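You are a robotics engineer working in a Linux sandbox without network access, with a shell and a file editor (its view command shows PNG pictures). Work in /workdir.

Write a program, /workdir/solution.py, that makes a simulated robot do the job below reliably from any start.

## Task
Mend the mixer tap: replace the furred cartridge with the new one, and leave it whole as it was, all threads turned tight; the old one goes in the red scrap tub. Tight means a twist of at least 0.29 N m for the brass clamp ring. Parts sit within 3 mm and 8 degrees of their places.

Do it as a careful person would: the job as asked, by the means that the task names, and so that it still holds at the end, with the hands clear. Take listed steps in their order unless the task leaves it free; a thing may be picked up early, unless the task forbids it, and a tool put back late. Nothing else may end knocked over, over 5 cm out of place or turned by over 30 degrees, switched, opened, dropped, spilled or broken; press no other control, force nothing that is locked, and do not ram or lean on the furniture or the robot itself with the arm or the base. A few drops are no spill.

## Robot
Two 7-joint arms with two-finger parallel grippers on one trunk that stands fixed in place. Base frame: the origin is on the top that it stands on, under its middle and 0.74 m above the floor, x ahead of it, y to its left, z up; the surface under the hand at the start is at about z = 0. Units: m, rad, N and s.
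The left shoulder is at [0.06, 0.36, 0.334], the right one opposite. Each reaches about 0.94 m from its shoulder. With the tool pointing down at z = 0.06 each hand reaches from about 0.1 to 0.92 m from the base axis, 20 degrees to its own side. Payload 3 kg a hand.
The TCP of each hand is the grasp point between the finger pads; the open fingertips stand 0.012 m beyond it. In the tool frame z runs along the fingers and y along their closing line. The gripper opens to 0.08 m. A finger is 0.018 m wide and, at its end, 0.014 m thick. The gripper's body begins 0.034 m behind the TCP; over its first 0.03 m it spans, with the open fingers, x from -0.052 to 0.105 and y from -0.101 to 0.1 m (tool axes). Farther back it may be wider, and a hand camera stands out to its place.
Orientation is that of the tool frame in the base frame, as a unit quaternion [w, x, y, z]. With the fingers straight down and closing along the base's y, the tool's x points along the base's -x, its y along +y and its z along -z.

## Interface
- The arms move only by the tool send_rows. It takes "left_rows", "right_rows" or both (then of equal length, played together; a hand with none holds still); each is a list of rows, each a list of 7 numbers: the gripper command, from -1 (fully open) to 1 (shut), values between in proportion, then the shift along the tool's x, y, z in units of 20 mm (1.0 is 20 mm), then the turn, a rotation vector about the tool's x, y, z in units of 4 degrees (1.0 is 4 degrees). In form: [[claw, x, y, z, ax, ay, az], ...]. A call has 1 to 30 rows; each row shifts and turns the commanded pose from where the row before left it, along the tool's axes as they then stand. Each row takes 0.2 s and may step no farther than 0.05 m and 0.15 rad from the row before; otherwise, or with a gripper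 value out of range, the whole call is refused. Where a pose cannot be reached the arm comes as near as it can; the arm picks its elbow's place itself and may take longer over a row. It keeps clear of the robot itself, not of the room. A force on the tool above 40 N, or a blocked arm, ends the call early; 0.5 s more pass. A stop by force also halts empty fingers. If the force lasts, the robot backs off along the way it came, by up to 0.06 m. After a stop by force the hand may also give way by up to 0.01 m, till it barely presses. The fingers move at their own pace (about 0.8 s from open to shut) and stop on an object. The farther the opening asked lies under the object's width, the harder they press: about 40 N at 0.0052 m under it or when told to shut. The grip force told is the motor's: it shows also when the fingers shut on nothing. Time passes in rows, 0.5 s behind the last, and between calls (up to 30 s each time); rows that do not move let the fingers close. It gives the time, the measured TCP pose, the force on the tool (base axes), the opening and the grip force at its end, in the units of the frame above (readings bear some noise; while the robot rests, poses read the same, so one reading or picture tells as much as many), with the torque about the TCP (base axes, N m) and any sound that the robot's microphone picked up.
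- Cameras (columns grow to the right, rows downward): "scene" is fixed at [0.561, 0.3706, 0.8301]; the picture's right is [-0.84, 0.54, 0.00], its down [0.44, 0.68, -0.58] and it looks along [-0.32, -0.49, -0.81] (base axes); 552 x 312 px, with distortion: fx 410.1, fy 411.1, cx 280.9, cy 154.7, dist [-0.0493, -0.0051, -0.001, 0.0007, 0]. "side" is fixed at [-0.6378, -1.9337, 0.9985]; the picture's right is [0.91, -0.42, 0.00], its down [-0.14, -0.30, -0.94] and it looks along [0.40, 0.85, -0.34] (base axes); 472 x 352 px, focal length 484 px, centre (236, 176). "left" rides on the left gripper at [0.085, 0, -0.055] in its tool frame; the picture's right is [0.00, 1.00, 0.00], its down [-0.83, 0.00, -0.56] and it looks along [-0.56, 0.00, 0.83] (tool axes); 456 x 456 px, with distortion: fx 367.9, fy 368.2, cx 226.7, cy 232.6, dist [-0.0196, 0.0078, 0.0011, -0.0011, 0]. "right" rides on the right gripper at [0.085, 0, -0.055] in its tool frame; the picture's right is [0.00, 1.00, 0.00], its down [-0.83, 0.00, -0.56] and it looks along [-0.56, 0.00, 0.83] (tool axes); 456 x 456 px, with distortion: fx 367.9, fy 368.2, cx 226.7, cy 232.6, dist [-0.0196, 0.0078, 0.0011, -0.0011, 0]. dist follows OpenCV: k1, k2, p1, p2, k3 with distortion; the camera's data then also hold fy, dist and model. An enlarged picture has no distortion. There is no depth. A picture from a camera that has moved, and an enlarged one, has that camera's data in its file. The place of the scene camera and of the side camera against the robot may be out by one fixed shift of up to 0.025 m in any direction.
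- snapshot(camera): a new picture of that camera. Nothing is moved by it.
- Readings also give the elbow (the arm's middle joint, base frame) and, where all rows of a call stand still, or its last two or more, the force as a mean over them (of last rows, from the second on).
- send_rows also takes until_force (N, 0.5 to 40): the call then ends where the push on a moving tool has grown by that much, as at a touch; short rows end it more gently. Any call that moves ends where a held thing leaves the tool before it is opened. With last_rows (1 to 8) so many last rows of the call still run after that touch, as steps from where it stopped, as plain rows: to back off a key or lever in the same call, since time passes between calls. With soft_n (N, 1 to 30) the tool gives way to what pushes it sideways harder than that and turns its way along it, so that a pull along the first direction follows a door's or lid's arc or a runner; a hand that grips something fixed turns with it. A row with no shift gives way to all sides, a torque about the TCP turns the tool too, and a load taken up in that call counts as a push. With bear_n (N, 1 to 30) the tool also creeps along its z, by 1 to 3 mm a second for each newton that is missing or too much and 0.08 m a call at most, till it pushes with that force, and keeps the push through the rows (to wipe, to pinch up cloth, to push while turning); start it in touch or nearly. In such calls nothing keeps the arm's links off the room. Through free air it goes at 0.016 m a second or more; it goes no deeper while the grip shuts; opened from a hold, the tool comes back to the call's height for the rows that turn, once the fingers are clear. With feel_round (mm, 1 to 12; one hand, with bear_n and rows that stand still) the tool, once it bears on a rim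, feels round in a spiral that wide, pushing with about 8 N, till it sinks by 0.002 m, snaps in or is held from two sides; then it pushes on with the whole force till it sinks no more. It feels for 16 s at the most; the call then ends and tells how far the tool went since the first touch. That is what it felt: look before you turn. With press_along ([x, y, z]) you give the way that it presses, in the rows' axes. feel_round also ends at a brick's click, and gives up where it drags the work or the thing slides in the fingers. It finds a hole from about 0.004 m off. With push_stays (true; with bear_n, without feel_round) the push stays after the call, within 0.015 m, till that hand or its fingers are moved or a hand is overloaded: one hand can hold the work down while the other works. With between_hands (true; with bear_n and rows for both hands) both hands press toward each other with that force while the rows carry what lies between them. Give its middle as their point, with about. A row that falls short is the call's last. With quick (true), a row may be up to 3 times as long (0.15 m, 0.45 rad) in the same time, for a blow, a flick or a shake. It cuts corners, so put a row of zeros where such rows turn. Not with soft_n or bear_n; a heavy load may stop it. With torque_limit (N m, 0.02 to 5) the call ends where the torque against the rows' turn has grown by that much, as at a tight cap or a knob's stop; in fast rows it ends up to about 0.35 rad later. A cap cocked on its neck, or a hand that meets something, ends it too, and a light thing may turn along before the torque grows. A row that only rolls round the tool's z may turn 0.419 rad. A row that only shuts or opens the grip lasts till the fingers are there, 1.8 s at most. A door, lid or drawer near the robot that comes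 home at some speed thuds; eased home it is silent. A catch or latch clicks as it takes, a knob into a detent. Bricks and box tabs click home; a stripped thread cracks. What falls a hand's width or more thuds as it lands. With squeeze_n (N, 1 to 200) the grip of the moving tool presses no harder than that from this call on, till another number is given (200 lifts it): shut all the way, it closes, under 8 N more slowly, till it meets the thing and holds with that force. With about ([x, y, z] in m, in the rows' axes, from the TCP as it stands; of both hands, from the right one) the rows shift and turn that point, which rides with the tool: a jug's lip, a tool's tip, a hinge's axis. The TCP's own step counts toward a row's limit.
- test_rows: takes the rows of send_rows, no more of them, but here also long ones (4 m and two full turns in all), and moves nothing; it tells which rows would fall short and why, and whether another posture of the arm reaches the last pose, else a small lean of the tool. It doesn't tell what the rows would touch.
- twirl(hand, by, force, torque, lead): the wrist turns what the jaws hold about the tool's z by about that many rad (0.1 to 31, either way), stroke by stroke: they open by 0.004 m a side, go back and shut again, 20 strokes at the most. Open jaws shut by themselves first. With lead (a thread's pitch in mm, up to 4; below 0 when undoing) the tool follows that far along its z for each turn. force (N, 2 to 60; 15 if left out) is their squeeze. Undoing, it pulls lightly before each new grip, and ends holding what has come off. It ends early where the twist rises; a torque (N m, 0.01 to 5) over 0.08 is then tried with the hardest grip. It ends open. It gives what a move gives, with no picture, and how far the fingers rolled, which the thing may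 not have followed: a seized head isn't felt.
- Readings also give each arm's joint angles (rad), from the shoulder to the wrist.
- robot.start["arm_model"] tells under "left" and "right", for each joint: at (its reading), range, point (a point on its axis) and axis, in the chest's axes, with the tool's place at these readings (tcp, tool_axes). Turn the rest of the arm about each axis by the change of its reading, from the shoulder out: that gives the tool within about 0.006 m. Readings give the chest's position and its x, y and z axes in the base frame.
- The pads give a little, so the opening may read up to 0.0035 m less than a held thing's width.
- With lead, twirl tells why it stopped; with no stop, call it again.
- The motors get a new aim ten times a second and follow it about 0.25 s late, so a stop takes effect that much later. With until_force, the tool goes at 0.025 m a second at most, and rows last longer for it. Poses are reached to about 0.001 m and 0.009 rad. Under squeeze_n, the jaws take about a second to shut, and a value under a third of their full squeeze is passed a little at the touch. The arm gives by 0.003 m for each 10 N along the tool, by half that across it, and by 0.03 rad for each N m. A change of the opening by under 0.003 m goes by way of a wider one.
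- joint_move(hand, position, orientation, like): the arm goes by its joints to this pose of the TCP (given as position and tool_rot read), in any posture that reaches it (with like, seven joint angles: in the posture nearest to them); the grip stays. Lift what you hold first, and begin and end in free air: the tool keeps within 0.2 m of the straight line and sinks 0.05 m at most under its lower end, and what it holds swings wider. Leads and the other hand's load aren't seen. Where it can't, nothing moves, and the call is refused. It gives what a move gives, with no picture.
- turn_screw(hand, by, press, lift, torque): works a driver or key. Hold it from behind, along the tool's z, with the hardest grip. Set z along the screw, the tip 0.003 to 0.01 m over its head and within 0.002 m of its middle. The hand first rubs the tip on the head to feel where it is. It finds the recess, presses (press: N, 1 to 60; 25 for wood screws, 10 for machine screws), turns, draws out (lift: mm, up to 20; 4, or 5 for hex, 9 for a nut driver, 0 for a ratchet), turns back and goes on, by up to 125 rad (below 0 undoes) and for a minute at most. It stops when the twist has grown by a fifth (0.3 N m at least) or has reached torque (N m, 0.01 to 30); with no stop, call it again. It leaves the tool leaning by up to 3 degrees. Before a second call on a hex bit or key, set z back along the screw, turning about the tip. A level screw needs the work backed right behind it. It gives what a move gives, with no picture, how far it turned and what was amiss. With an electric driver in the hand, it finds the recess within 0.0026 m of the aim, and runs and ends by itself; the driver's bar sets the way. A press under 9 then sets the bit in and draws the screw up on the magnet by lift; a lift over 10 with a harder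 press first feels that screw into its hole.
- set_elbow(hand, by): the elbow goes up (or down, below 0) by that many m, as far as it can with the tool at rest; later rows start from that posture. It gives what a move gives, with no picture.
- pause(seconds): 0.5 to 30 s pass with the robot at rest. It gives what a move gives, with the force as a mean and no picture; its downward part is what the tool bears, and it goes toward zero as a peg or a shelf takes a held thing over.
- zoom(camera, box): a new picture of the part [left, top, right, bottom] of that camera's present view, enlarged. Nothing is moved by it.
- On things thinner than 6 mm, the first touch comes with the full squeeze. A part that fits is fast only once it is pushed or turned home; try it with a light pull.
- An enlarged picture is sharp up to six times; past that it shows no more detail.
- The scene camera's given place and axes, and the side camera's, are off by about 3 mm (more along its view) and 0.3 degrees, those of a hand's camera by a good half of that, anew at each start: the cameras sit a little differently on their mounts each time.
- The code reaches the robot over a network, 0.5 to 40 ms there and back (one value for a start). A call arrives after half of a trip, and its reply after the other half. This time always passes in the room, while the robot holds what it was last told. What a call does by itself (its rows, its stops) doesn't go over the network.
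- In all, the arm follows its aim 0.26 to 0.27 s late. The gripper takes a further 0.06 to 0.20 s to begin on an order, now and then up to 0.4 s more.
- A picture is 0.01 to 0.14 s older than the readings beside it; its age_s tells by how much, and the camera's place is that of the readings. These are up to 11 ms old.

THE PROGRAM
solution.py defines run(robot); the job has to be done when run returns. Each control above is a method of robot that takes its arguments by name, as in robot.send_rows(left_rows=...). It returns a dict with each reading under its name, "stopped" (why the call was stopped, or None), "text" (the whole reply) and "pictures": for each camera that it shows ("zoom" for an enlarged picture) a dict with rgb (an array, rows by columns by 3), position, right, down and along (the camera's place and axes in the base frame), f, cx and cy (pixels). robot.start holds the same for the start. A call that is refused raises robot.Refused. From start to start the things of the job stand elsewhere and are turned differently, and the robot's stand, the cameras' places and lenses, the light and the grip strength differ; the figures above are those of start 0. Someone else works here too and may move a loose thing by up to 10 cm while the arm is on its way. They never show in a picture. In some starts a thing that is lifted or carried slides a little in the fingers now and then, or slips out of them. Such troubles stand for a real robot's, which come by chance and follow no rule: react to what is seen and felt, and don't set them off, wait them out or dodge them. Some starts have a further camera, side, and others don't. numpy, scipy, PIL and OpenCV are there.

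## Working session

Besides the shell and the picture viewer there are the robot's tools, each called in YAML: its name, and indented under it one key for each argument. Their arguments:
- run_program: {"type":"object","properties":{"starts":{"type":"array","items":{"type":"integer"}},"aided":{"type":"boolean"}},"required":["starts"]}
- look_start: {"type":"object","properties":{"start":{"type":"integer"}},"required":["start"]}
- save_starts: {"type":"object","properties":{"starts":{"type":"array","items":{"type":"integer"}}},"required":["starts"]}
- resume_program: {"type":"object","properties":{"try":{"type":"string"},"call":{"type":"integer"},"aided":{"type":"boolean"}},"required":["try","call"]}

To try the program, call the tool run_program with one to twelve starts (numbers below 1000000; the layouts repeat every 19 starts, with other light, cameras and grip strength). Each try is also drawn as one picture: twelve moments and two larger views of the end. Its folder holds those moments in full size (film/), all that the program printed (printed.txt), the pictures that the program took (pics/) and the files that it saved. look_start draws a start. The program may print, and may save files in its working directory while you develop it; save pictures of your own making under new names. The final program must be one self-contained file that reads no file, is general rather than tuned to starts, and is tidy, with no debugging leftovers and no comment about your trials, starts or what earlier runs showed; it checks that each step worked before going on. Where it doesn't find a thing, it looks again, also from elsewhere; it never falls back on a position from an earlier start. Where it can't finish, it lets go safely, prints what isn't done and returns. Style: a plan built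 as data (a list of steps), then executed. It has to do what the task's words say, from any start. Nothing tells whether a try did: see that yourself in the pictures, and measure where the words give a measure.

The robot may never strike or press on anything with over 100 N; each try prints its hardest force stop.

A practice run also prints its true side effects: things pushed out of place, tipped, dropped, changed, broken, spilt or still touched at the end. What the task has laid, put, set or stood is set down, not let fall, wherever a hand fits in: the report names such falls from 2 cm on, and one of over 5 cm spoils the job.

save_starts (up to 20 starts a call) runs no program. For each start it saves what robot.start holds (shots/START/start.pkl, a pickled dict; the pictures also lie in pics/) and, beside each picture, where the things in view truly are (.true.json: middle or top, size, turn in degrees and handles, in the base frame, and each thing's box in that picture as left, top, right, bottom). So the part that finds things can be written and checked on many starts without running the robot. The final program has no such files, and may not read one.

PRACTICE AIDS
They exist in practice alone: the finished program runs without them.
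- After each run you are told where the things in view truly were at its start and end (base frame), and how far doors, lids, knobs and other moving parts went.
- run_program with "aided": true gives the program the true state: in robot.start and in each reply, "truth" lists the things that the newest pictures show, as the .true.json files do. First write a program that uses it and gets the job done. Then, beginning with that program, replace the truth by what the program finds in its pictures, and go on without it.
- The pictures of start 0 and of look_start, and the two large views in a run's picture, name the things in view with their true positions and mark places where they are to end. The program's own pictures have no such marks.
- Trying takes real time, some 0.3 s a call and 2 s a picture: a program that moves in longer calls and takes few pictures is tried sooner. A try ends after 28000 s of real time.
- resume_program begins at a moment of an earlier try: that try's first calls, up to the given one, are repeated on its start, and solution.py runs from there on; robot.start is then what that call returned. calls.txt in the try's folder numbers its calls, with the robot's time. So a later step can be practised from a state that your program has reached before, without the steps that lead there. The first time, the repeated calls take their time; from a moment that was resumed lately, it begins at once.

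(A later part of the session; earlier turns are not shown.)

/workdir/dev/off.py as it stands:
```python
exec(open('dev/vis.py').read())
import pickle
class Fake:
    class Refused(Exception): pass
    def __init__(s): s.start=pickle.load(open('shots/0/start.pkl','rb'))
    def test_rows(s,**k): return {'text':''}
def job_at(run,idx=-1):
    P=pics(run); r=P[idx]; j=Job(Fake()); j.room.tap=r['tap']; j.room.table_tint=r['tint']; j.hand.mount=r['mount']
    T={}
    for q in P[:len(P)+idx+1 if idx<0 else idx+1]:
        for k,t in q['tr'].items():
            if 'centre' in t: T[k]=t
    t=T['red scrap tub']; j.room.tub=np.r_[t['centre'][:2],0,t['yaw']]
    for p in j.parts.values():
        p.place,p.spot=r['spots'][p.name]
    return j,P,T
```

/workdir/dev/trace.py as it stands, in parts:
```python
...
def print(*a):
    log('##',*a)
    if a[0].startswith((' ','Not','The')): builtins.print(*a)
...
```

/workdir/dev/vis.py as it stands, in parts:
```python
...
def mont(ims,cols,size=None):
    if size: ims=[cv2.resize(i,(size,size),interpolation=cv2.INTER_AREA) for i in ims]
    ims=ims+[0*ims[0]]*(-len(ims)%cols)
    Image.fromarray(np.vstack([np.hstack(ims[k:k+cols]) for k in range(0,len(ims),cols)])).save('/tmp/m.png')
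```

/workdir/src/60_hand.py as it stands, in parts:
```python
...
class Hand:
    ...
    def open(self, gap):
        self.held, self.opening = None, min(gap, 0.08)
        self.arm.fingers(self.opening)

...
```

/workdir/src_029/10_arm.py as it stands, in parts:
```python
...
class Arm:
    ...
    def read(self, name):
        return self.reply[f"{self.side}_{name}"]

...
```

```bash
cd /workdir; cat dev/show.sh dev/trace.py dev/vis.py; dev/show.sh 031_start37 380 435 220
```

```text
#!/bin/bash
awk -v a=$2 -v b=$3 '{n=substr($1,2)+0; if(n>=a&&n<=b) print}' /workdir/runs/$1/log.txt | sed -E 's/STOP stopped in /STOP /; s/\(left hand\): //; s/the force on the tool changed by as much as was asked.*(HEARD.*)?/touch \1/; s/ +/ /g; s/\{.squeeze_n.: 200\}/fingers/' | cut -c1-${4:-200}


# ======== development tracing
import builtins, pickle, time, traceback
np.set_printoptions(precision=4, suppress=True, linewidth=200)
_log=open('log.txt','w'); _T={}; _pics=[]; _tag=['']; _n=[0]; _t=[0.0]
def log(*a): builtins.print(f'[{_n[0]} {_t[0]:.0f}s]',*a,file=_log,flush=True)
_NAMES={'lever':'mixer lever'}
def print(*a):
    log('##',*a)
    if a[0].startswith((' ','Not','The')): builtins.print(*a)
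def true_spot(part):
    t=_T.get(_NAMES.get(part.name,part.name))
    if t is None: return None
    yaw=t['yaw']-90; c=np.array(t['centre'][:2])
    if part.handle: c=c-0.0335*heading(yaw)
    return np.r_[c,t['foot_top_z'][0],yaw]
class _Robot:
    def __init__(s,r): s.r=r; s.start=r.start; s.Refused=r.Refused
    def __getattr__(s,name):
        def call(**k):
            try: rep=getattr(s.r,name)(**k)
            except s.r.Refused as e: log('REFUSED',name,str(e)[:200]); raise
            _n[0]+=1; _t[0]=rep.get('time',_t[0])
            for t in rep.get('truth') or []:
                if 'tilt' not in t or 'centre' not in t: continue
                o=_T.get(t['name']); h=_job[0].hand.held
                if o and norm(np.array(o['centre'])-t['centre'])>0.006 and not(h and _NAMES.get(h.name,h.name)==t['name']) and (o['centre'][2]<0.05 or t['centre'][2]<0.05): log('MOVED',t['name'],o['centre'],'->',t['centre'],t['yaw'],'tilt',t['tilt'])
                _T[t['name']]=t
            if name in('snapshot','zoom'):
                j=_job[0]; pic=dict(list(rep['pictures'].values())[0]); pic['rgb']=cv2.imencode('.png',np.asarray(pic['rgb'],np.uint8))[1]
                with open('pics.pkl','ab') as f: pickle.dump(dict(n=_n[0],tag=_tag[0],kind=name,pic=pic,pose=j.arm.pose,gap=j.arm.gap,mount=j.hand.mount,truth=rep.get('truth'),held=j.hand.held and j.hand.held.name,foot=j.hand.foot,twist=j.hand.twist,tap=j.room.tap,tint=j.room.table_tint,spots={p.name:(p.place,p.spot) for p in j.parts.values()}),f)
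            elif name=='test_rows':
                if 'fall short' in rep['text']: log('   test:',rep['text'][rep['text'].index('fall short'):][:130])
            elif 'left_position' in rep:
                o={a:b for a,b in k.items() if not a.endswith('rows') and a not in('position','orientation','like','hand')}
                rows=k.get('left_rows',[]); w,x,y,z=rep['left_tool_rot']
                e=(Rotation.from_quat([x,y,z,w])*Rotation.from_matrix(DOWN)).as_euler('ZYX',degrees=True)
                log('    ',name[:4],len(rows),o or '',np.array(rep['left_position']),e.round(1),'F',rep.get('left_mean force',rep['left_ft_force']),'T',rep['left_wrist_torque'][2],'gap',rep['left_finger_gap'],('gf',rep['left_finger_force']) if 'squeeze_n' in k and rows[0][0]==1 else '',('STOP '+rep['stopped'][:160]) if rep['stopped'] else '',('HEARD '+str(rep['heard'])) if rep.get('heard') else '', ('q'+str(np.round(rep['left_joint angles'],1))) if len(rows)>4 and not o or name=='joint_move' else '', rep['text'][:400].replace('\n',' ') if 'feel_round' in k else '')
            return rep
        return call
_job=[None]; _init=Job.__init__
def _new(s,robot): _job[0]=s; _init(s,robot)
Job.__init__=_new
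def _tr(part):
    t=_T.get(_NAMES.get(part.name,part.name)); return None if t is None else (true_spot(part),t['tilt'])
def _wrapf(name,show):
    f=globals()[name]
    def g(*a):
        r=f(*a)
        try: log(name,*show(a,r))
        except Exception as e: log('TRACE',name,repr(e))
        return r
    globals()[name]=g
def _hand(a,r):
    v,part,pose,foot,twist=a; t=_tr(part)
    return part.name,'shift',(1000*r[0]).round(1),'seen',round(r[1],2),*(() if t is None else ('true',(1000*(axes(pose).T@(t[0][:3]-pose[:3])-foot)).round(1),round(wrap(t[0][3]-pose[3]-twist),1),'tilt',t[1]))
_wrapf('measure_in_hand',_hand)
_wrapf('recognise',lambda a,r:(a[1].name,'at',a[2][:2],'score',round(r[0],2),'lie',r[1] and a[1].lies.index(r[1]),r[2],'was',a[1].spot,'true',_T.get(_NAMES.get(a[1].name,a[1].name),{}).get('centre'),_tr(a[1])))
_wrapf('measure_on_tap',lambda a,r:(a[1].name,'rise',round(1000*r[0],1),'seen',round(r[1],2),'true',_tr(a[1])))
_wrapf('find_tub',lambda a,r:(r,_T.get('red scrap tub',{}).get('centre')))
_wrapf('adjust_tap',lambda a,r:(len(a[0]),r))
_wrapf('find_plates',lambda a,r:([(float(round(s,1)),p.round(3).tolist()) for s,p in r],))
def _tagged(cls,name):
    f=getattr(cls,name)
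    def g(s,*a):
        old=_tag[0]; _tag[0]=name+''.join(' '+x.name for x in a if isinstance(x,Part))
        try: return f(s,*a)
        finally:
            _tag[0]=old
            if name=='find_window': log('window',s.window)
    setattr(cls,name,g)
for _m in ('sees_on_tap','find','pick_up','look_for_tub','over_tub','find_window','tip_over'): _tagged(Job,_m)
_tagged(Hand,'look_at_load')
_run=run
def run(robot):
    try: _run(_Robot(robot))
    except Exception as e: log(traceback.format_exc()); builtins.print("CRASH",repr(e))
import sys; sys.path.insert(0,'/workdir/dev'); from ld import *; G=load(); globals().update(G)
from PIL import Image
np.set_printoptions(precision=2,suppress=True,linewidth=170)
PARTS={p.name:p for p in make_parts().values()}
def tspot(r,name):
    t=r['tr'].get({'lever':'mixer lever'}.get(name,name))
    if t is None: return None
    yaw=t['yaw']-90; c=np.array(t['centre'][:2])
    if name=='lever': c=c-0.0335*heading(yaw)
    if 'cartridge' in name: c=c-0.0015*heading(yaw)
    return np.r_[c,t['foot_top_z'][0],yaw]
def draw(view,shape,turn,origin,hidden=None,sc=1,col=(0,255,0)):
    im=cv2.resize(view.rgb.astype(np.uint8),None,fx=sc,fy=sc,interpolation=cv2.INTER_CUBIC); P=shape.edges((view.eye-origin)@turn)[0]@turn.T+origin
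    for u in (view.project(P)+0.5)*sc-0.5: cv2.circle(im,tuple(np.int32(np.round(u*16))),12,col,-1,cv2.LINE_AA,4)
    return im
def mont(ims,cols,size=None):
    if size: ims=[cv2.resize(i,(size,size),interpolation=cv2.INTER_AREA) for i in ims]
    ims=ims+[0*ims[0]]*(-len(ims)%cols)
    Image.fromarray(np.vstack([np.hstack(ims[k:k+cols]) for k in range(0,len(ims),cols)])).save('/tmp/m.png')
[380 380s] test: fall short: row 14, 15, 16, 17, 18, 19, 20 (row 14: the arm would meet the robot's body; short by 0.061 m and 0.0 rad; another pos
[381 380s] test: fall short: row 16, 17, 18, 19, 20, 21, 22 (row 16: the arm would meet the robot's body; short by 0.06 m and 0.0 rad; another post
[382 380s] test: fall short: row 14, 15, 16, 17, 18, 19, 20 (row 14: joint 2, 4 at its end (1 is at the shoulder); short by 0.069 m and 0.0 rad; an
[383 380s] test: fall short: row 19, 20, 21, 22, 23, 24, 25 (row 19: joint 4 at its end (1 is at the shoulder); short by 0.042 m and 0.0 rad; anoth
[384 380s] test: fall short: row 20, 21, 22, 23, 24, 25, 26 (row 20: the arm would meet the robot's body; short by 0.061 m and 0.0 rad; another pos
[385 380s] test: fall short: row 22, 23, 24, 25, 26, 27, 28 (row 22: the arm would meet the robot's body; short by 0.06 m and 0.0 rad; another post
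[386 380s] test: fall short: row 16, 17, 18, 19, 20, 21, 22 (row 16: joint 2, 4 at its end (1 is at the shoulder); short by 0.069 m and 0.0 rad; an
[387 380s] test: fall short: row 21, 22, 23, 24, 25, 26, 27 (row 21: joint 4 at its end (1 is at the shoulder); short by 0.042 m and 0.0 rad; anoth
[388 380s] test: fall short: row 22, 23, 24, 25, 26, 27, 28 (row 22: the arm would meet the robot's body; short by 0.06 m and 0.0 rad; another post
[389 380s] test: fall short: row 24, 25, 26, 27, 28, 29, 30 (row 24: the arm would meet the robot's body; short by 0.06 m and 0.0 rad; another post
[390 380s] test: fall short: row 24, 25, 26, 27, 28, 29 (row 24: joint 2, 4 at its end (1 is at the shoulder); short by 0.068 m and 0.0 rad; anothe
[391 380s] test: fall short: row 22, 23, 24, 25, 26, 27 (row 22: the arm would meet the robot's body; short by 0.058 m and 0.0 rad; another posture
[392 380s] test: fall short: row 22, 23, 24, 25, 26, 27 (row 22: the arm would meet the robot's body; short by 0.068 m and 0.0 rad; another posture
[393 380s] test: fall short: row 23, 24, 25, 26, 27, 28 (row 23: the arm would meet the robot's body; short by 0.059 m and 0.0 rad; another posture
[394 380s] test: fall short: row 22, 23, 24, 25, 26, 27 (row 22: joint 2, 4 at its end (1 is at the shoulder); short by 0.069 m and 0.0 rad; anothe
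[395 380s] test: fall short: row 25, 26, 27, 28, 29, 30 (row 25: the arm would meet the robot's body; short by 0.059 m and 0.0 rad; another posture
[396 380s] test: fall short: row 21, 22, 23, 24, 25, 26 (row 21: the arm would meet the robot's body; short by 0.065 m and 0.0 rad; another posture
[397 380s] test: fall short: row 22, 23, 24, 25, 26, 27 (row 22: the arm would meet the robot's body; short by 0.06 m and 0.0 rad; another posture 
[398 380s] test: fall short: row 21, 22, 23, 24, 25, 26 (row 21: joint 2, 4 at its end (1 is at the shoulder); short by 0.07 m and 0.0 rad; another
[399 380s] test: fall short: row 24, 25, 26, 27, 28, 29 (row 24: the arm would meet the robot's body; short by 0.059 m and 0.0 rad; another posture
[400 380s] test: fall short: row 25, 26, 27, 28, 29, 30 (row 25: the arm would meet the robot's body; short by 0.069 m and 0.0 rad; another posture
[401 380s] test: fall short: row 21, 22, 23, 24, 25, 26 (row 21: the arm would meet the robot's body; short by 0.059 m and 0.0 rad; another posture
[402 380s] test: fall short: row 25, 26, 27, 28, 29, 30 (row 25: joint 2, 4 at its end (1 is at the shoulder); short by 0.068 m and 0.0 rad; anothe
[403 380s] test: fall short: row 24, 25, 26, 27, 28, 29 (row 24: the arm would meet the robot's body; short by 0.059 m and 0.0 rad; another posture
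[404 380s] test: fall short: row 24, 25, 26, 27, 28, 29 (row 24: the arm would meet the robot's body; short by 0.06 m and 0.0 rad; another posture 
[405 380s] test: fall short: row 25, 26, 27, 28, 29, 30 (row 25: the arm would meet the robot's body; short by 0.058 m and 0.0 rad; another posture
[406 380s] test: fall short: row 21, 22, 23, 24, 25, 26 (row 21: joint 2, 4 at its end (1 is at the shoulder); short by 0.034 m and 0.0 rad; anothe
[407 380s] test: fall short: row 25, 26, 27, 28, 29, 30 (row 25: the arm would meet the robot's body; short by 0.059 m and 0.0 rad; another posture
[408 380s] test: fall short: row 25, 26, 27, 28, 29, 30 (row 25: the arm would meet the robot's body; short by 0.061 m and 0.0 rad; another posture
[409 380s] test: fall short: row 22, 23, 24, 25, 26 (row 22: the arm would meet the robot's body; short by 0.059 m and 0.0 rad; another posture of 
[410 383s] send 1 fingers [ 0.2396 -0.1001 0.3199] [-68.7 0.1 -0.2] F [-0.1, -0.03, -0.01] T -0.01 gap 0.0582 
[412 387s] send 15 [0.2359 0.1317 0.0994] [-21.3 25.2 -0. ] F [0.3, 0.4, -0.2] T 0.01 gap 0.0582 q[-0.9 0.7 1.5 2.8 -0.7 0.9 0.9] 
[413 388s] send 2 [0.236 0.1315 0.0994] [-21.4 24.9 0. ] F [0.17, 0.03, 0.04] T 0.03 gap 0.0582 
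[414 388s] find_tub None [0.055, -0.16, 0.02]
[415 388s] recognise furred cartridge at [0.195 0.1464] score 0.55 lie 1 [ 0.1894 0.1476 0. -383.32 ] was [ 0.1893 0.1479 0. -381.3367] true [0.186, 0.151, 0.017] (array([ 0.186, 0.151, -0.009, -202. ]), 90)
[416 391s] send 6 [0.2139 0.1369 0.0507] [-23.3 24.7 -0. ] F [0.3, 0.4, -0.6] T -0.04 gap 0.0582 q[-0.7 0.6 1.2 2.8 -0.8 0.8 1. ] 
[417 393s] send 8 {'until_force': 4} [0.1998 0.1431 0.0184] [-23.2 24.9 -0. ] F [-0.4, 0.1, -0.4] T 0.0 gap 0.0582 
[418 394s] send 1 fingers [0.1999 0.1432 0.0185] [-23.1 24.8 -0. ] F [-0.19, -0.19, 0.25] T 0.0 gap 0.0336 ('gf', 39.4) 
[419 395s] send 3 [0.2048 0.1405 0.0291] [-23.1 24.8 -0. ] F [-0.2, -0.3, -0.1] T 0.04 gap 0.0336 
[420 396s] send 3 [0.2198 0.1346 0.0636] [-23.1 24.8 -0. ] F [-0.6, 0.4, -1.4] T 0.01 gap 0.0336 
[422 407s] send 11 [0.3502 0.2167 0.0771] [-16.5 25.1 0.1] F [0.3, 0.5, -0.3] T 0.01 gap 0.0335 q[-1. 0.7 1.3 2.6 -0.8 1. 0.7] 
[423 409s] send 11 {'until_force': 3.0} [0.3504 0.2167 0.0233] [-16.5 25.1 0.1] F [-0.7, 0.1, -0.7] T -0.03 gap 0.0335 
[424 412s] send 19 {'until_force': 3.0} [0.3511 0.217 0.0185] [-16.5 25.1 0.1] F [0.6, 0.3, 0.7] T -0.05 gap 0.0335 STOP row 8 touch 
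[425 413s] send 1 fingers [0.3512 0.217 0.0185] [-16.5 25.1 0.1] F [-0.12, -0.13, -0.07] T -0.04 gap 0.0515 
[426 414s] send 3 [0.3505 0.2167 0.03 ] [-16.5 25.1 0.1] F [0.7, -0.1, -0.1] T -0.03 gap 0.0515 
[427 415s] send 4 [0.3507 0.2162 0.0859] [-16.5 25. 0.1] F [-0.5, 0.8, 0.2] T 0.02 gap 0.0515 
[427 415s] ## no way to the tub
[428 416s] send 1 fingers [0.3507 0.2162 0.0858] [-16.5 25.1 0.1] F [0.24, 0.24, -0.18] T 0.02 gap 0.0634 
[430 421s] send 23 {'until_force': 20} [0.3499 0.2172 0.1988] [-16.5 25. 0.1] F [-0.4, -0.4, 0.0] T -0.02 gap 0.0634 
[431 421s] test: fall short: row 16, 17, 18, 19 (row 16: the arm would meet the robot's body; short by 0.02 m and 0.052 rad; no clear posture reach
[432 421s] test: fall short: row 26, 27, 28, 29 (row 26: the arm would meet the other arm; short by 0.009 m and 0.017 rad; no clear posture reaches
[433 421s] test: fall short: row 26, 27, 28, 29 (row 26: the arm would meet the other arm; short by 0.008 m and 0.0 rad; no clear posture reaches t
[434 421s] test: fall short: row 26, 27, 28, 29 (row 26: the arm would meet the other arm; short by 0.019 m and 0.017 rad; no clear posture reaches
[435 421s] test: fall short: row 14, 15, 16, 17 (row 14: the arm would meet the robot's body; short by 0.007 m and 0.017 rad; no clear posture reac
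```

```bash
cd /workdir; dev/show.sh 031_start37 186 600 170 | grep -v "test:" | head -120
```

```text
[186 252s] send 1 fingers [ 0.0569 -0.1637 0.1142] [-90.4 0.2 0.2] F [-0.03, 0.09, -0.05] T 0.02 gap 0.0 ('gf', 30.9) 
[186 252s] ## SLIP MADE furred cartridge
[187 253s] send 4 [ 0.0569 -0.1637 0.1142] [-90.4 0.2 0.2] F [-0.07, 0.07, 0.03] T 0.03 gap 0.0 
[187 253s] ## the furred cartridge has left the fingers
[188 254s] send 1 fingers [ 0.0569 -0.1637 0.1141] [-90.4 0.2 0.2] F [0.04, -0.05, -0.23] T -0.02 gap 0.024 
[190 258s] send 17 {'until_force': 20} [ 0.0567 -0.1641 0.1992] [-90.3 0.2 0.2] F [0.3, 0.0, 0.2] T 0.01 gap 0.024 
[204 261s] send 8 [ 0.0626 -0.1756 0.2792] [-60. 18.9 0. ] F [-0.4, -0.1, -0.9] T -0.01 gap 0.024 q[ 0.6 0.3 1. 1.9 -0.1 1.3 0.6] 
[205 262s] send 2 [ 0.0628 -0.1754 0.279 ] [-60.3 18.9 -0. ] F [0.07, -0.01, 0.13] T -0.02 gap 0.024 
[206 262s] find_tub [ 0.0557 -0.1611 0. 96.0064] [0.055, -0.16, 0.02]
[207 262s] recognise furred cartridge at [ 0.2691 -0.1727] score 0.3 lie 0 [ 0.2684 -0.171 0. -218.3034] was [ 0.0571 -0.1627 0. -218.3034] true None None
[208 262s] recognise furred cartridge at [ 0.3666 -0.3032] score 0.34 lie 1 [ 0.3552 -0.2966 0. -205.2589] was [ 0.0571 -0.1627 0. -218.3034] true None None
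[230 269s] send 16 [ 0.1229 -0.1276 0.3506] [-150.4 9.2 -0.1] F [0.4, 1.3, -0.4] T 0.0 gap 0.024 q[ 0.6 -0.2 0.9 2.2 0. 1.2 -1.2] 
[231 270s] send 2 [ 0.123 -0.1276 0.3506] [-150.2 9. -0.1] F [-0.06, 0.15, -0.19] T -0.02 gap 0.024 
[232 270s] find_tub [ 0.0556 -0.1608 0. 95.9631] [0.055, -0.16, 0.02]
[233 274s] join 0 [0.365 0.0854 0.4907] [-45. 28.2 -0. ] F [-0.5, -0.2, -0.4] T 0.0 gap 0.024 q[-0.9 0.5 2. 1.7 -0.3 2.1 0.3] 
[234 274s] send 2 [0.3651 0.0852 0.4906] [-44.8 28.1 0.1] F [-0.11, -0.4, 0.17] T 0.02 gap 0.024 
[235 274s] find_tub None [0.055, -0.16, 0.02]
[236 274s] recognise furred cartridge at [0.2004 0.1442] score 0.57 lie 1 [ 0.1893 0.1474 0. -382.5422] was [ 0.0571 -0.1627 0. -218.3034] true [0.186, 0.151, 0.017] (arr
[250 282s] send 19 [ 0.0629 -0.1708 0.282 ] [-60.5 19.1 -0.1] F [0.4, 0.1, -0.3] T 0.0 gap 0.024 q[-0.6 -0.3 2. 1.9 0.4 1.4 0.2] 
[251 282s] send 2 [ 0.0627 -0.1705 0.2818] [-60.5 19. -0.1] F [-0.06, 0.26, 0.13] T 0.0 gap 0.024 
[252 282s] find_tub [ 0.0563 -0.1612 0. 96.0587] [0.055, -0.16, 0.02]
[253 284s] send 1 fingers [ 0.0627 -0.1705 0.2818] [-60.5 19. -0.1] F [-0.07, 0.0, -0.09] T 0.04 gap 0.0579 
[254 286s] join 0 [ 0.0617 -0.172 0.2791] [-60.3 19. 0. ] F [0.1, 0.1, 0.3] T 0.02 gap 0.0579 q[ 0.3 0.6 1.4 1.9 -0.4 1.4 0.8] 
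[256 290s] send 15 [0.2002 0.1425 0.1084] [-22.6 -0.1 0. ] F [-0.2, 0.3, -0.2] T -0.01 gap 0.0579 q[ 0. -1.3 1.6 3. 1.6 1.3 -0.3] 
[257 291s] send 2 [0.1986 0.1423 0.108 ] [-22.6 0. 0.1] F [-0.29, 0.02, 0.26] T 0.01 gap 0.0579 
[258 291s] find_tub None [0.055, -0.16, 0.02]
[259 291s] recognise furred cartridge at [0.1935 0.146 ] score 0.46 lie 1 [ 0.1899 0.1476 0. -381.9645] was [ 0.1893 0.1474 0. -382.5422] true [0.186, 0.151, 0.017] (arra
[261 295s] send 11 [0.1952 0.1375 0.2793] [-58.7 19. -0.3] F [-0.8, -0.3, -0.1] T 0.0 gap 0.0579 q[-0.1 -1.2 1. 2.7 0.7 1.7 -0.7] 
[262 296s] send 2 [0.1952 0.1374 0.2793] [-58.7 19. -0.3] F [0.06, 0.09, -0.06] T -0.02 gap 0.0579 
[263 296s] find_tub None [0.055, -0.16, 0.02]
[264 296s] recognise furred cartridge at [0.1942 0.1475] score 0.58 lie 1 [ 0.1893 0.1479 0. -381.3367] was [ 0.1893 0.1474 0. -382.5422] true [0.186, 0.151, 0.017] (arra
[265 298s] send 1 fingers [0.1952 0.1374 0.2793] [-58.7 19. -0.3] F [0.06, -0.02, 0.13] T -0.01 gap 0.0579 
[266 302s] join 0 [0.1954 0.1371 0.2793] [-58.6 19.1 -0. ] F [-0.2, -0.6, 0.6] T 0.03 gap 0.0579 q[-1.3 0.9 2.4 2.7 -0.4 1.5 0.5] 
[273 308s] send 25 [0.2005 0.1393 0.1508] [-31.5 -0.4 0.2] F [1.1, 0.2, 0.3] T -0.02 gap 0.0579 q[ 0.1 -1.3 1.4 3. 1.4 1.3 -0.4] 
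[275 311s] send 12 [ 0.2416 -0.0996 0.3199] [-68.4 0.6 -0.5] F [-0.2, -0.3, -0.6] T -0.01 gap 0.0579 q[-0.4 -1. 1.3 2.2 0.9 1.4 -0.7] 
[276 314s] join 0 [ 0.2401 -0.1003 0.3199] [-68.4 0.1 0.1] F [-0.1, 0.4, 0.5] T -0.03 gap 0.0579 q[-0.5 0.6 1.9 2.2 -0.6 1.2 0.4] 
[279 320s] send 22 [0.1998 0.1401 0.1484] [-21.2 -0.3 0.1] F [-0.6, 0.5, -0.4] T -0.03 gap 0.0579 q[ 0. -1.4 1.4 3. 1.4 1.4 -0.2] 
[281 323s] send 12 [ 0.2422 -0.1007 0.3211] [-68.8 0.3 -0.4] F [0.2, 0.3, 0.6] T 0.05 gap 0.0579 q[-0.4 -1. 1.3 2.2 0.9 1.5 -0.7] 
[282 326s] join 0 [ 0.2402 -0.1 0.3201] [-68.7 0. 0. ] F [0.3, -0.2, -0.4] T -0.03 gap 0.0579 q[-0.5 0.6 1.9 2.2 -0.6 1.2 0.4] 
[285 332s] send 22 [0.2007 0.1396 0.1497] [-21.4 -0.4 -0. ] F [-0.4, -0.7, 0.2] T 0.02 gap 0.0579 q[ 0.1 -1.3 1.4 3. 1.4 1.3 -0.2] 
[287 334s] send 12 [ 0.2429 -0.1006 0.3202] [-68.7 0.5 -0.1] F [0.0, -0.3, -0.6] T 0.0 gap 0.0579 q[-0.4 -0.9 1.3 2.2 0.9 1.4 -0.7] 
[288 338s] join 0 [ 0.2404 -0.0999 0.3201] [-68.5 0.2 0. ] F [-0.1, 0.3, 1.5] T 0.0 gap 0.0579 q[-0.5 0.6 1.9 2.2 -0.6 1.2 0.4] 
[289 339s] send 1 fingers [ 0.2403 -0.0999 0.32 ] [-68.5 0.2 0. ] F [0.15, -0.2, -0.22] T 0.01 gap 0.0438 
[292 344s] send 22 [0.2008 0.1394 0.1514] [-21.4 -0.2 0. ] F [1.1, -0.2, -0.4] T 0.01 gap 0.0438 q[ 0.1 -1.3 1.4 3. 1.3 1.3 -0.2] 
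[294 347s] send 12 [ 0.2411 -0.1004 0.3178] [-68.5 0.1 -0.1] F [0.2, 0.4, -0.4] T 0.0 gap 0.0438 q[-0.4 -0.9 1.3 2.2 0.9 1.4 -0.6] 
[295 350s] join 0 [ 0.2402 -0.0992 0.3202] [-68.5 0. 0.3] F [0.1, -0.4, -0.8] T 0.01 gap 0.0438 q[-0.5 0.6 1.9 2.2 -0.6 1.2 0.4] 
[298 356s] send 22 [0.2002 0.1395 0.149 ] [-21.3 -0.3 0.1] F [0.9, 0.6, -0.2] T 0.02 gap 0.0438 q[ 0.1 -1.3 1.4 3. 1.4 1.3 -0.2] 
[300 359s] send 12 [ 0.2395 -0.1009 0.3213] [-68.8 0.5 -0.5] F [-0.2, 0.2, 0.8] T 0.0 gap 0.0438 q[-0.4 -0.9 1.3 2.2 0.9 1.4 -0.7] 
[301 362s] join 0 [ 0.2396 -0.1003 0.32 ] [-68.8 0.2 -0.1] F [-0.8, 0.7, 0.4] T -0.01 gap 0.0438 q[-0.5 0.6 1.9 2.2 -0.6 1.2 0.4] 
[304 368s] send 22 [0.1991 0.1399 0.149 ] [-21.2 -0.2 -0.1] F [-0.8, -0.2, 0.4] T -0.02 gap 0.0438 q[ 0. -1.4 1.4 3. 1.4 1.4 -0.2] 
[306 371s] send 12 [ 0.2418 -0.1023 0.3201] [-68.7 0.3 -0.2] F [0.0, 0.1, 0.0] T 0.01 gap 0.0438 q[-0.4 -1. 1.3 2.2 0.9 1.4 -0.7] 
[307 374s] join 0 [ 0.2396 -0.1001 0.32 ] [-68.7 0.1 -0.2] F [0.9, 0.2, -0.4] T -0.04 gap 0.0438 q[-0.5 0.6 1.9 2.2 -0.6 1.2 0.4] 
[308 375s] send 1 fingers [ 0.2396 -0.1001 0.3199] [-68.7 0.1 -0.2] F [0.17, -0.13, 0.15] T 0.02 gap 0.0341 
[318 376s] join 0 [ 0.2396 -0.1001 0.3199] [-68.7 0.1 -0.2] F [0.3, 0.5, -0.2] T 0.0 gap 0.0341 q[-0.5 0.6 1.9 2.2 -0.6 1.2 0.4] 
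[327 377s] send 1 fingers [ 0.2396 -0.1001 0.3199] [-68.7 0.1 -0.2] F [-0.21, -0.17, 0.04] T -0.03 gap 0.024 
[369 380s] join 0 [ 0.2396 -0.1001 0.3199] [-68.7 0.1 -0.2] F [0.3, 0.0, -1.2] T 0.0 gap 0.024 q[-0.5 0.6 1.9 2.2 -0.6 1.2 0.4] 
[410 383s] send 1 fingers [ 0.2396 -0.1001 0.3199] [-68.7 0.1 -0.2] F [-0.1, -0.03, -0.01] T -0.01 gap 0.0582 
[412 387s] send 15 [0.2359 0.1317 0.0994] [-21.3 25.2 -0. ] F [0.3, 0.4, -0.2] T 0.01 gap 0.0582 q[-0.9 0.7 1.5 2.8 -0.7 0.9 0.9] 
[413 388s] send 2 [0.236 0.1315 0.0994] [-21.4 24.9 0. ] F [0.17, 0.03, 0.04] T 0.03 gap 0.0582 
[414 388s] find_tub None [0.055, -0.16, 0.02]
[415 388s] recognise furred cartridge at [0.195 0.1464] score 0.55 lie 1 [ 0.1894 0.1476 0. -383.32 ] was [ 0.1893 0.1479 0. -381.3367] true [0.186, 0.151, 0.017] (array(
[416 391s] send 6 [0.2139 0.1369 0.0507] [-23.3 24.7 -0. ] F [0.3, 0.4, -0.6] T -0.04 gap 0.0582 q[-0.7 0.6 1.2 2.8 -0.8 0.8 1. ] 
[417 393s] send 8 {'until_force': 4} [0.1998 0.1431 0.0184] [-23.2 24.9 -0. ] F [-0.4, 0.1, -0.4] T 0.0 gap 0.0582 
[418 394s] send 1 fingers [0.1999 0.1432 0.0185] [-23.1 24.8 -0. ] F [-0.19, -0.19, 0.25] T 0.0 gap 0.0336 ('gf', 39.4) 
[419 395s] send 3 [0.2048 0.1405 0.0291] [-23.1 24.8 -0. ] F [-0.2, -0.3, -0.1] T 0.04 gap 0.0336 
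[420 396s] send 3 [0.2198 0.1346 0.0636] [-23.1 24.8 -0. ] F [-0.6, 0.4, -1.4] T 0.01 gap 0.0336 
[422 407s] send 11 [0.3502 0.2167 0.0771] [-16.5 25.1 0.1] F [0.3, 0.5, -0.3] T 0.01 gap 0.0335 q[-1. 0.7 1.3 2.6 -0.8 1. 0.7] 
[423 409s] send 11 {'until_force': 3.0} [0.3504 0.2167 0.0233] [-16.5 25.1 0.1] F [-0.7, 0.1, -0.7] T -0.03 gap 0.0335 
[424 412s] send 19 {'until_force': 3.0} [0.3511 0.217 0.0185] [-16.5 25.1 0.1] F [0.6, 0.3, 0.7] T -0.05 gap 0.0335 STOP row 8 touch 
[425 413s] send 1 fingers [0.3512 0.217 0.0185] [-16.5 25.1 0.1] F [-0.12, -0.13, -0.07] T -0.04 gap 0.0515 
[426 414s] send 3 [0.3505 0.2167 0.03 ] [-16.5 25.1 0.1] F [0.7, -0.1, -0.1] T -0.03 gap 0.0515 
[427 415s] send 4 [0.3507 0.2162 0.0859] [-16.5 25. 0.1] F [-0.5, 0.8, 0.2] T 0.02 gap 0.0515 
[427 415s] ## no way to the tub
[428 416s] send 1 fingers [0.3507 0.2162 0.0858] [-16.5 25.1 0.1] F [0.24, 0.24, -0.18] T 0.02 gap 0.0634 
[430 421s] send 23 {'until_force': 20} [0.3499 0.2172 0.1988] [-16.5 25. 0.1] F [-0.4, -0.4, 0.0] T -0.02 gap 0.0634 
[440 426s] send 17 [ 0.0595 -0.1721 0.2788] [-70.3 19.1 0.1] F [0.1, 0.1, 0.5] T 0.02 gap 0.0634 q[ 0.4 0.5 1.3 1.9 -0.3 1.4 0.6] 
[441 427s] send 2 [ 0.0596 -0.1721 0.2788] [-70.2 18.9 0.1] F [0.01, 0.2, 0.11] T 0.02 gap 0.0634 
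[442 427s] find_tub [ 0.0558 -0.1613 0. 95.9685] [0.055, -0.16, 0.02]
[443 428s] send 1 fingers [ 0.0596 -0.1721 0.2788] [-70.2 18.9 0.1] F [-0.12, -0.2, 0.3] T -0.01 gap 0.058 
[445 433s] send 19 [0.3502 0.2177 0.1061] [-16.6 0. 0. ] F [0.1, -1.0, -0.1] T -0.02 gap 0.058 q[-0.2 -0.1 0.8 3. 0.3 0.3 -0.1] 
[446 434s] send 2 [0.35 0.2173 0.1056] [-16.7 -0. -0.1] F [-0.08, 0.1, 0.15] T 0.03 gap 0.058 
[447 434s] find_tub None [0.055, -0.16, 0.02]
[448 434s] recognise furred cartridge at [0.3435 0.2194] score 0.46 lie 1 [ 0.3403 0.2198 0. -16.2628] was [ 0.3401 0.2203 0. -16.6405] true [0.336, 0.223, 0.016] (array(
[450 437s] send 8 [0.35 0.2147 0.2786] [-26.5 18.7 -0. ] F [0.5, -1.0, 0.7] T -0.03 gap 0.058 q[-0.1 -0.5 0.6 2.6 0.2 1.3 -0.2] 
[451 438s] send 2 [0.3502 0.2148 0.2786] [-26.4 18.6 -0.1] F [-0.07, 0.06, 0.02] T -0.01 gap 0.058 
[452 438s] find_tub None [0.055, -0.16, 0.02]
[453 438s] recognise furred cartridge at [0.3455 0.2187] score 0.52 lie 1 [ 0.3399 0.2203 0. -14.9961] was [ 0.3401 0.2203 0. -16.6405] true [0.336, 0.223, 0.016] (array(
[454 440s] send 1 fingers [0.3502 0.2148 0.2786] [-26.4 18.6 -0.1] F [-0.23, -0.05, 0.27] T -0.01 gap 0.058 
[455 444s] join 0 [0.3509 0.2149 0.2792] [-26.6 18.9 0. ] F [-0.3, -0.6, 0.2] T -0.01 gap 0.058 q[-1.7 0.7 2.2 2.6 -0.5 1.4 0.5] 
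[457 446s] send 8 [0.3513 0.2176 0.1074] [-14.8 0.1 0.1] F [0.0, -0.1, 0.1] T -0.02 gap 0.058 q[-1.6 0.3 1.8 2.9 -0.8 0.4 0.8] 
[458 447s] send 2 [0.3517 0.2178 0.1073] [-14.8 0. 0.2] F [0.2, 0.08, -0.1] T -0.06 gap 0.058 
[459 447s] find_tub None [0.055, -0.16, 0.02]
[460 447s] recognise furred cartridge at [0.345 0.2187] score 0.47 lie 1 [ 0.3402 0.2197 0. -16.2239] was [ 0.3399 0.2203 0. -14.9961] true [0.336, 0.223, 0.016] (array([
[461 450s] send 6 [0.3504 0.2167 0.0536] [-16.3 0.1 0.1] F [-0.9, 0.0, 0.4] T -0.01 gap 0.058 q[-0.6 0.3 0.8 2.8 -1. 0.2 0.9] 
[462 451s] send 1 [0.3503 0.2169 0.0545] [-16.3 0.1 0.1] F [0.2, -0.4, 0.1] T 0.01 gap 0.058 
[463 453s] send 8 {'until_force': 4} [0.3516 0.2169 0.0185] [-16.3 0.1 0.1] F [-0.8, 0.6, -0.9] T 0.02 gap 0.058 
[464 454s] send 1 [0.3511 0.2162 0.0187] [-16.3 -0.5 -0. ] F [-0.2, -0.3, 0.3] T 0.02 gap 0.058 
[465 455s] send 1 fingers [0.3511 0.2162 0.0186] [-15.8 -0.3 0. ] F [0.06, -0.23, 0.27] T -0.01 gap 0.034 ('gf', 39.9) 
[466 456s] send 3 [0.3512 0.2168 0.0297] [-15.7 -0.3 0. ] F [-0.1, 0.1, 0.3] T 0.01 gap 0.034 
[467 458s] send 3 [0.3503 0.2165 0.068 ] [-15.9 -0.4 -0.1] F [-0.5, 0.4, -0.5] T 0.01 gap 0.034 
[469 467s] send 9 [0.4103 0.2966 0.0801] [-19.9 -0.2 -0.2] F [-0.2, 1.0, 0.3] T -0.01 gap 0.0336 q[-1.2 0.3 1.2 2.8 -0.9 0.4 0.4] 
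[470 469s] send 11 {'until_force': 3.0} [0.4097 0.2962 0.0255] [-19.9 -0.2 -0.2] F [-0.1, 0.3, 0.0] T 0.01 gap 0.0336 
[471 472s] send 19 {'until_force': 3.0} [0.4096 0.2966 0.0186] [-19.9 -0.2 -0.2] F [-0.9, -0.8, 1.3] T 0.01 gap 0.0336 STOP row 9 touch 
[472 472s] send 1 fingers [0.4096 0.2966 0.0185] [-19.9 -0.2 -0.2] F [-0.23, -0.05, 0.1] T -0.03 gap 0.0517 
[473 474s] send 3 [0.41 0.296 0.0301] [-19.9 -0.2 -0.2] F [-0.4, -1.1, -0.1] T -0.02 gap 0.0517 
[474 475s] send 4 [0.4101 0.2959 0.0883] [-19.9 -0.2 -0.2] F [0.9, -0.1, 0.0] T -0.02 gap 0.0517 
[474 475s] ## no way to the tub
[475 476s] send 1 fingers [0.4103 0.2959 0.0884] [-19.9 -0.2 -0.2] F [0.13, 0.01, 0.09] T -0.01 gap 0.0639 
[477 481s] send 23 {'until_force': 20} [0.4089 0.2963 0.2004] [-19.9 -0.2 -0.2] F [-0.3, -0.4, -0.3] T 0.0 gap 0.0639 
[491 487s] send 20 [ 0.0637 -0.174 0.2788] [-60.4 19.1 0.3] F [-0.6, -0.5, -0.1] T 0.0 gap 0.0639 q[-0.9 -0.2 2.4 1.9 0.3 1.4 0.3] 
[492 488s] send 2 [ 0.0639 -0.1737 0.279 ] [-60.2 18.9 0.1] F [0.22, -0.29, -0.08] T 0.0 gap 0.0639 
[493 488s] find_tub [ 0.0561 -0.1613 0. 95.9734] [0.055, -0.16, 0.02]
[494 488s] send 1 fingers [ 0.0639 -0.1737 0.279 ] [-60.2 18.9 0.1] F [0.18, 0.13, -0.21] T 0.02 gap 0.0576 
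[495 492s] join 0 [ 0.0614 -0.1717 0.2792] [-60.5 19.1 0.1] F [0.0, -0.4, 1.3] T -0.01 gap 0.0576 q[ 0.3 0.6 1.4 1.9 -0.4 1.4 0.8] 
[497 496s] send 22 [0.4097 0.2958 0.1068] [-20.4 0. 0. ] F [0.3, 0.4, -0.2] T 0.03 gap 0.0576 q[-1.6 1.2 1.5 2.7 -1.5 1.2 0.7] 
[498 497s] send 2 [0.4098 0.2956 0.1066] [-20.5 -0.1 -0.1] F [-0.02, 0.1, -0.54] T 0.0 gap 0.0576 
[499 497s] find_tub None [0.055, -0.16, 0.02]
[500 497s] recognise furred cartridge at [0.4036 0.2992] score 0.46 lie 1 [ 0.3989 0.3004 0. -19.9834] was [ 0.3988 0.3004 0. -20.3889] true [0.395, 0.303, 0.016] (array(
[501 500s] send 6 [0.4092 0.2967 0.0543] [-19.9 -0. -0.1] F [-0.4, -0.1, -0.3] T -0.01 gap 0.0576 q[-1.5 1.2 1.3 2.7 -1.6 1.1 0.8] 
[502 503s] send 8 {'until_force': 4} [0.4099 0.2967 0.018 ] [-19.9 -0. -0.1] F [0.0, 0.2, -0.9] T 0.0 gap 0.0576 
```

```bash
cd /workdir; for d in runs/*/; do f=$d/log.txt; [ -f $f ] || continue; if grep -q -E "left the fingers|has slid in" $f && ! grep -q "SLIP MADE" $f; then echo "== $d"; grep -E -B2 "## +the .*(left the fingers|has slid in)" $f | cut -c1-170 | head -4; grep -E "MOVED" $f | cut -c1-150 | tail -2; tail -1 $f | cut -c1-100; fi; done; cat /tmp/mc.py
```

```text
== runs/021_start0/
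[430 573s]      send 3  [0.5397 0.3016 0.0646] [-17.1   0.    0. ] F [-0.4, -0.2, -0.2] T 0.02 gap 0.0416     
[432 575s]      send 15  [0.4712 0.1968 0.1996] [-11.9  -0.3   0. ] F [1.2, -0.4, 0.6] T 0.05 gap 0.0001  STOP stopped in row 10 (left hand): the held thing left the tool
[432 575s] ##   the lever has left the fingers
[696 766s] ## Not done: fit the lever; take the hand away
== runs/021_start12/
[481 598s]      send 3  [0.3986 0.1606 0.0631] [-40.2   0.1  -0. ] F [0.1, -0.4, -0.7] T 0.01 gap 0.0415     
[483 600s]      send 10  [0.3409 0.0086 0.2003] [-3.1  0.   0.7] F [-0.7, -0.2, 0.3] T 0.01 gap 0.0  STOP stopped in row 10 (left hand): the held thing left the tool; the
[483 600s] ##   the lever has left the fingers
[536 659s] ## Not done: fit the lever; take the hand away
== runs/022_start26/
[226 288s]      send 5  [ 0.2072 -0.0404  0.2   ] [-79.9   0.2   0. ] F [0.4, 0.1, -1.3] T -0.03 gap 0.0083    q[-0.7  0.5  1.8  2.6 -0.7  0.8  0.3] 
[228 294s]      send 21  [0.3703 0.2046 0.2016] [8.7 0.1 0.1] F [-0.2, -0.5, -0.1] T -0.02 gap 0.0003  STOP stopped in row 14 (left hand): the held thing left the tool; t
[228 294s] ##   the new cartridge has left the fingers
--
[488 626s] ## The tap is mended.
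== runs/027_start12/
[423 590s] MOVED new cartridge [0.432, 0.351, 0.061] -> [0.432, 0.352, 0.04] -15.0 tilt 8
[424 592s] MOVED new cartridge [0.432, 0.352, 0.04] -> [0.425, 0.347, 0.036] -15.0 tilt 0
[438 618s] ##   RESULT ('new cartridge', True, 0, ([0.425, 0.347, 0.036], 0))
== runs/029_start31/
[191 257s]      send 13  [ 0.1064 -0.1327  0.2001] [-84.    0.6   0.1] F [0.6, 0.2, -0.2] T 0.0 gap 0.0001  STOP stopped in row 10 (left hand): the held thing left the to
[192 259s]      send 4  [ 0.1071 -0.1324  0.2001] [-83.8   0.5   0. ] F [-0.25, -0.23, -0.15] T -0.02 gap 0.0001     
[192 259s] ##   the furred cartridge has left the fingers
[329 329s] ## Not done: put the furred cartridge in the scrap tub; look at the new cartridge; fit th
== runs/031_start31/
[187 252s]      send 13  [ 0.1052 -0.1333  0.2005] [-83.8   0.3  -0.2] F [-1.0, 0.3, 0.3] T -0.01 gap 0.0002  STOP stopped in row 10 (left hand): the held thing left the 
[188 253s]      send 4  [ 0.1073 -0.1321  0.2   ] [-83.5   0.4  -0.1] F [0.11, 0.14, -0.08] T 0.0 gap 0.0002     
[188 253s] ##   the furred cartridge has left the fingers
[301 319s] ## Not done: put the furred cartridge in the scrap tub; look at the new cartridge; fit th
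exec(open('dev/off.py').read())
from collections import Counter
import sys
rng=np.random.default_rng(0)
def first(j,part):
    clear=False
    for k,(hold,ways) in enumerate(j.ways_to_grip(part,())):
        j.hand.opening=min(hold.width+hold.spare,0.08)
        for w in j.hand.clear_choices(ways,[part,j.room.ground(part.spot)[0]]):
            clear=True
            if ok(j,w[1]): return k
    return -2 if clear else -1
def ok(j,p):
    pts=j.hand.points([p])[0]
    if any(np.maximum(b.distance(pts)+0.02,pts[:,2]-b.top).min()<0 for b in j.room.robot): return False
    return j.arm.posture(p,35) is not None
rows=[]
for key,li in (('old cartridge',1),('lever',2),('clamp ring',0)):
  C=Counter(); ims=[]
  for s in (31,36,39):
    j,P,T=job_at(f'029_start{s}'); part=j.parts[key]
    for p in j.parts.values():
        if p.place=='lost': p.place='hand'
    if key!='old cartridge': j.parts['old cartridge'].place='hand'
    part.place='table'; part.lie=part.lies[li]
    im=np.full((500,500,3),255,np.uint8); px=lambda p:tuple(np.int32(np.round(250+1000*(np.array(p[:2])-j.room.tap[:2]))))
    for b in j.room.blocks([part])+j.room.robot: cv2.line(im,px(b.start),px(b.end),(int(220-1200*min(b.top,0.15)),)*3,int(2000*b.radius))
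    n=0
    while n<40:
        xy=j.room.tap[:2]+rng.uniform(0.05,0.22)*heading(rng.uniform(0,360))
        part.spot=np.r_[xy,0,rng.uniform(0,360)]; g,part.spot[2]=j.room.ground(part.spot)
        pts=np.concatenate([part.outline(part.spot),part.outline(part.spot).mean(axis=0)[None]])
        bl=[b for b in j.room.blocks([part,g]) if b.top!=0.1]+j.room.robot
        if xy[0]<-0.03 or min(b.distance(pts).min() for b in bl)<-0.003: continue
        n+=1; k=first(j,part); C[k]+=1; b=part.block()
        cv2.line(im,px(b.start),px(b.end),{-1:(255,0,0),-2:(255,0,255),0:(0,160,0)}.get(k,(0,0,255)),3); cv2.circle(im,px(b.start),5,{-1:(255,0,0),-2:(255,0,255),0:(0,160,0)}.get(k,(0,0,255)),-1)
    rows.append(im)
  print(key,li,C,flush=True)
mont(rows,3)
```

```bash
cd /workdir; dev/show.sh 031_start31 186 215 200; cat > /tmp/a.py <<'E'
exec(open('dev/off.py').read())
j,P,T=job_at('031_start31')
for k in T: print(k,T[k]['centre'],T[k].get('yaw'),T[k].get('size'))
ims=[r['pic']['rgb'] for r in P if 186<r['n']<215]
print([(r['n'],r['kind']) for r in P if 186<r['n']<215])
mont([np.uint8(i) for i in ims],3,456)
E
python3 /tmp/a.py
```

```text
[187 252s] send 13 [ 0.1052 -0.1333 0.2005] [-83.8 0.3 -0.2] F [-1.0, 0.3, 0.3] T -0.01 gap 0.0002 STOP row 10 the held thing left the tool; the commanded pose is now the measured one HEARD thud q[-0.
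[188 253s] send 4 [ 0.1073 -0.1321 0.2 ] [-83.5 0.4 -0.1] F [0.11, 0.14, -0.08] T 0.0 gap 0.0002 
[188 253s] ## the furred cartridge has left the fingers
[189 254s] send 1 fingers [ 0.1073 -0.1321 0.2 ] [-83.5 0.4 -0.1] F [-0.21, 0.26, 0.0] T -0.01 gap 0.0239 
[191 256s] send 6 [ 0.1098 -0.1418 0.2793] [-84.7 19. -0.2] F [-0.7, -0.4, -0.2] T -0.01 gap 0.0239 q[ 0.2 0.6 1.5 2. -0.5 1.5 0.4] 
[192 257s] send 2 [ 0.1097 -0.1421 0.2798] [-84.3 18.9 0.3] F [0.01, 0.32, -0.06] T -0.04 gap 0.0239 
[193 257s] find_tub [ 0.0545 -0.1618 0. 96.1275] [0.055, -0.16, 0.02]
[194 257s] recognise furred cartridge at [ 0.2137 -0.0283] score 0.57 lie 1 [ 0.2197 -0.0207 0. -89.6832] was [ 0.1072 -0.1319 0. -211.5721] true [0.217, -0.016, 0.017] (array([ 0.217, -0.016, -0.004,
[195 257s] test: fall short: row 2, 5 (row 2: the arm would meet the other arm; short by 0.011 m and 0.017 rad; no clear posture reaches the last p
[196 257s] test: fall short: row 10, 13 (row 10: the arm would meet the other arm; short by 0.008 m and 0.017 rad; no clear posture reaches the las
[197 257s] test: fall short: row 10, 11, 12, 13 (row 10: the arm would meet the other arm; short by 0.008 m and 0.0 rad; no clear posture reaches t
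[198 257s] test: fall short: row 10, 11, 12, 13 (row 10: the arm would meet the other arm; short by 0.014 m and 0.017 rad; no clear posture reaches
[199 257s] test: fall short: row 1, 2, 3, 4 (row 1: the arm would meet the other arm; short by 0.007 m and 0.017 rad; no clear posture reaches the 
[200 257s] test: fall short: row 9, 12 (row 9: the arm would meet the other arm; short by 0.005 m and 0.0 rad; no clear posture reaches the last po
[201 257s] test: fall short: row 10, 11, 12 (row 10: the arm would meet the other arm; short by 0.003 m and 0.052 rad; no clear posture reaches the
[202 257s] test: fall short: row 9, 10, 11, 12 (row 9: the arm would meet the other arm; short by 0.006 m and 0.0 rad; no clear posture reaches the
[204 260s] send 2 [ 0.0613 -0.1708 0.2782] [-70.3 19. -0. ] F [-0.1, 0.3, -0.3] T 0.05 gap 0.0239 
[205 261s] send 2 [ 0.0612 -0.1708 0.2782] [-70.2 19.1 0.1] F [-0.03, -0.43, -0.08] T 0.04 gap 0.0239 
[206 261s] find_tub [ 0.0561 -0.1612 0. 95.8441] [0.055, -0.16, 0.02]
[207 262s] send 1 fingers [ 0.0612 -0.1708 0.2781] [-70.2 19.1 0.1] F [0.22, -0.06, -0.07] T 0.0 gap 0.0579 
[208 263s] send 1 fingers [ 0.0612 -0.1708 0.2781] [-70.2 19.1 0.1] F [0.18, 0.02, -0.2] T 0.01 gap 0.0439 
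[209 264s] send 1 fingers [ 0.0612 -0.1708 0.2781] [-70.2 19.1 0.1] F [0.0, 0.04, -0.11] T -0.02 gap 0.0341 
[210 265s] send 1 fingers [ 0.0612 -0.1708 0.278 ] [-70.2 19.1 0.1] F [-0.14, -0.31, -0.05] T -0.01 gap 0.0242 
[211 266s] send 1 fingers [ 0.0612 -0.1708 0.278 ] [-70.2 19.1 0.1] F [0.01, 0.13, -0.08] T 0.0 gap 0.0578 
[212 267s] send 1 fingers [ 0.0612 -0.1708 0.278 ] [-70.2 19.1 0.1] F [-0.18, -0.2, 0.23] T 0.05 gap 0.0441 
[213 268s] send 1 fingers [ 0.0611 -0.1708 0.2779] [-70.2 19.1 0.1] F [0.08, -0.24, 0.02] T -0.01 gap 0.034 
[214 269s] send 1 fingers [ 0.0611 -0.1708 0.2779] [-70.2 19.1 0.1] F [-0.19, -0.28, -0.14] T 0.01 gap 0.024 
[214 269s] ## no way to the furred cartridge
[215 270s] send 1 fingers [ 0.0611 -0.1708 0.2779] [-70.2 19.1 0.1] F [-0.02, -0.06, -0.06] T -0.01 gap 0.036 
new cartridge [0.22, -0.116, 0.036] -130.0 [0.035, 0.038, 0.072]
chrome dome [0.38, -0.18, 0.017] -107.0 [0.054, 0.054, 0.034]
mixer lever [0.395, 0.163, 0.017] -132.0 [0.042, 0.109, 0.033]
red scrap tub [0.055, -0.16, 0.02] -84.0 [0.13, 0.1, 0.04]
leaflet [0.589, 0.084, 0.133] -104.0 [0.42, 0.193, 0.265]
little shampoo bottle [0.435, 0.58, 0.036] -100.0 [0.03, 0.03, 0.072]
red stop ring [0.442, 0.26, 0.005] -62.0 [0.035, 0.035, 0.009]
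brass clamp ring [0.461, 0.34, 0.066] 8.0 [0.047, 0.047, 0.016]
furred cartridge [0.217, -0.016, 0.017] -179.0 [0.035, 0.038, 0.072]
[(193, 'snapshot'), (194, 'zoom'), (206, 'snapshot')]
```

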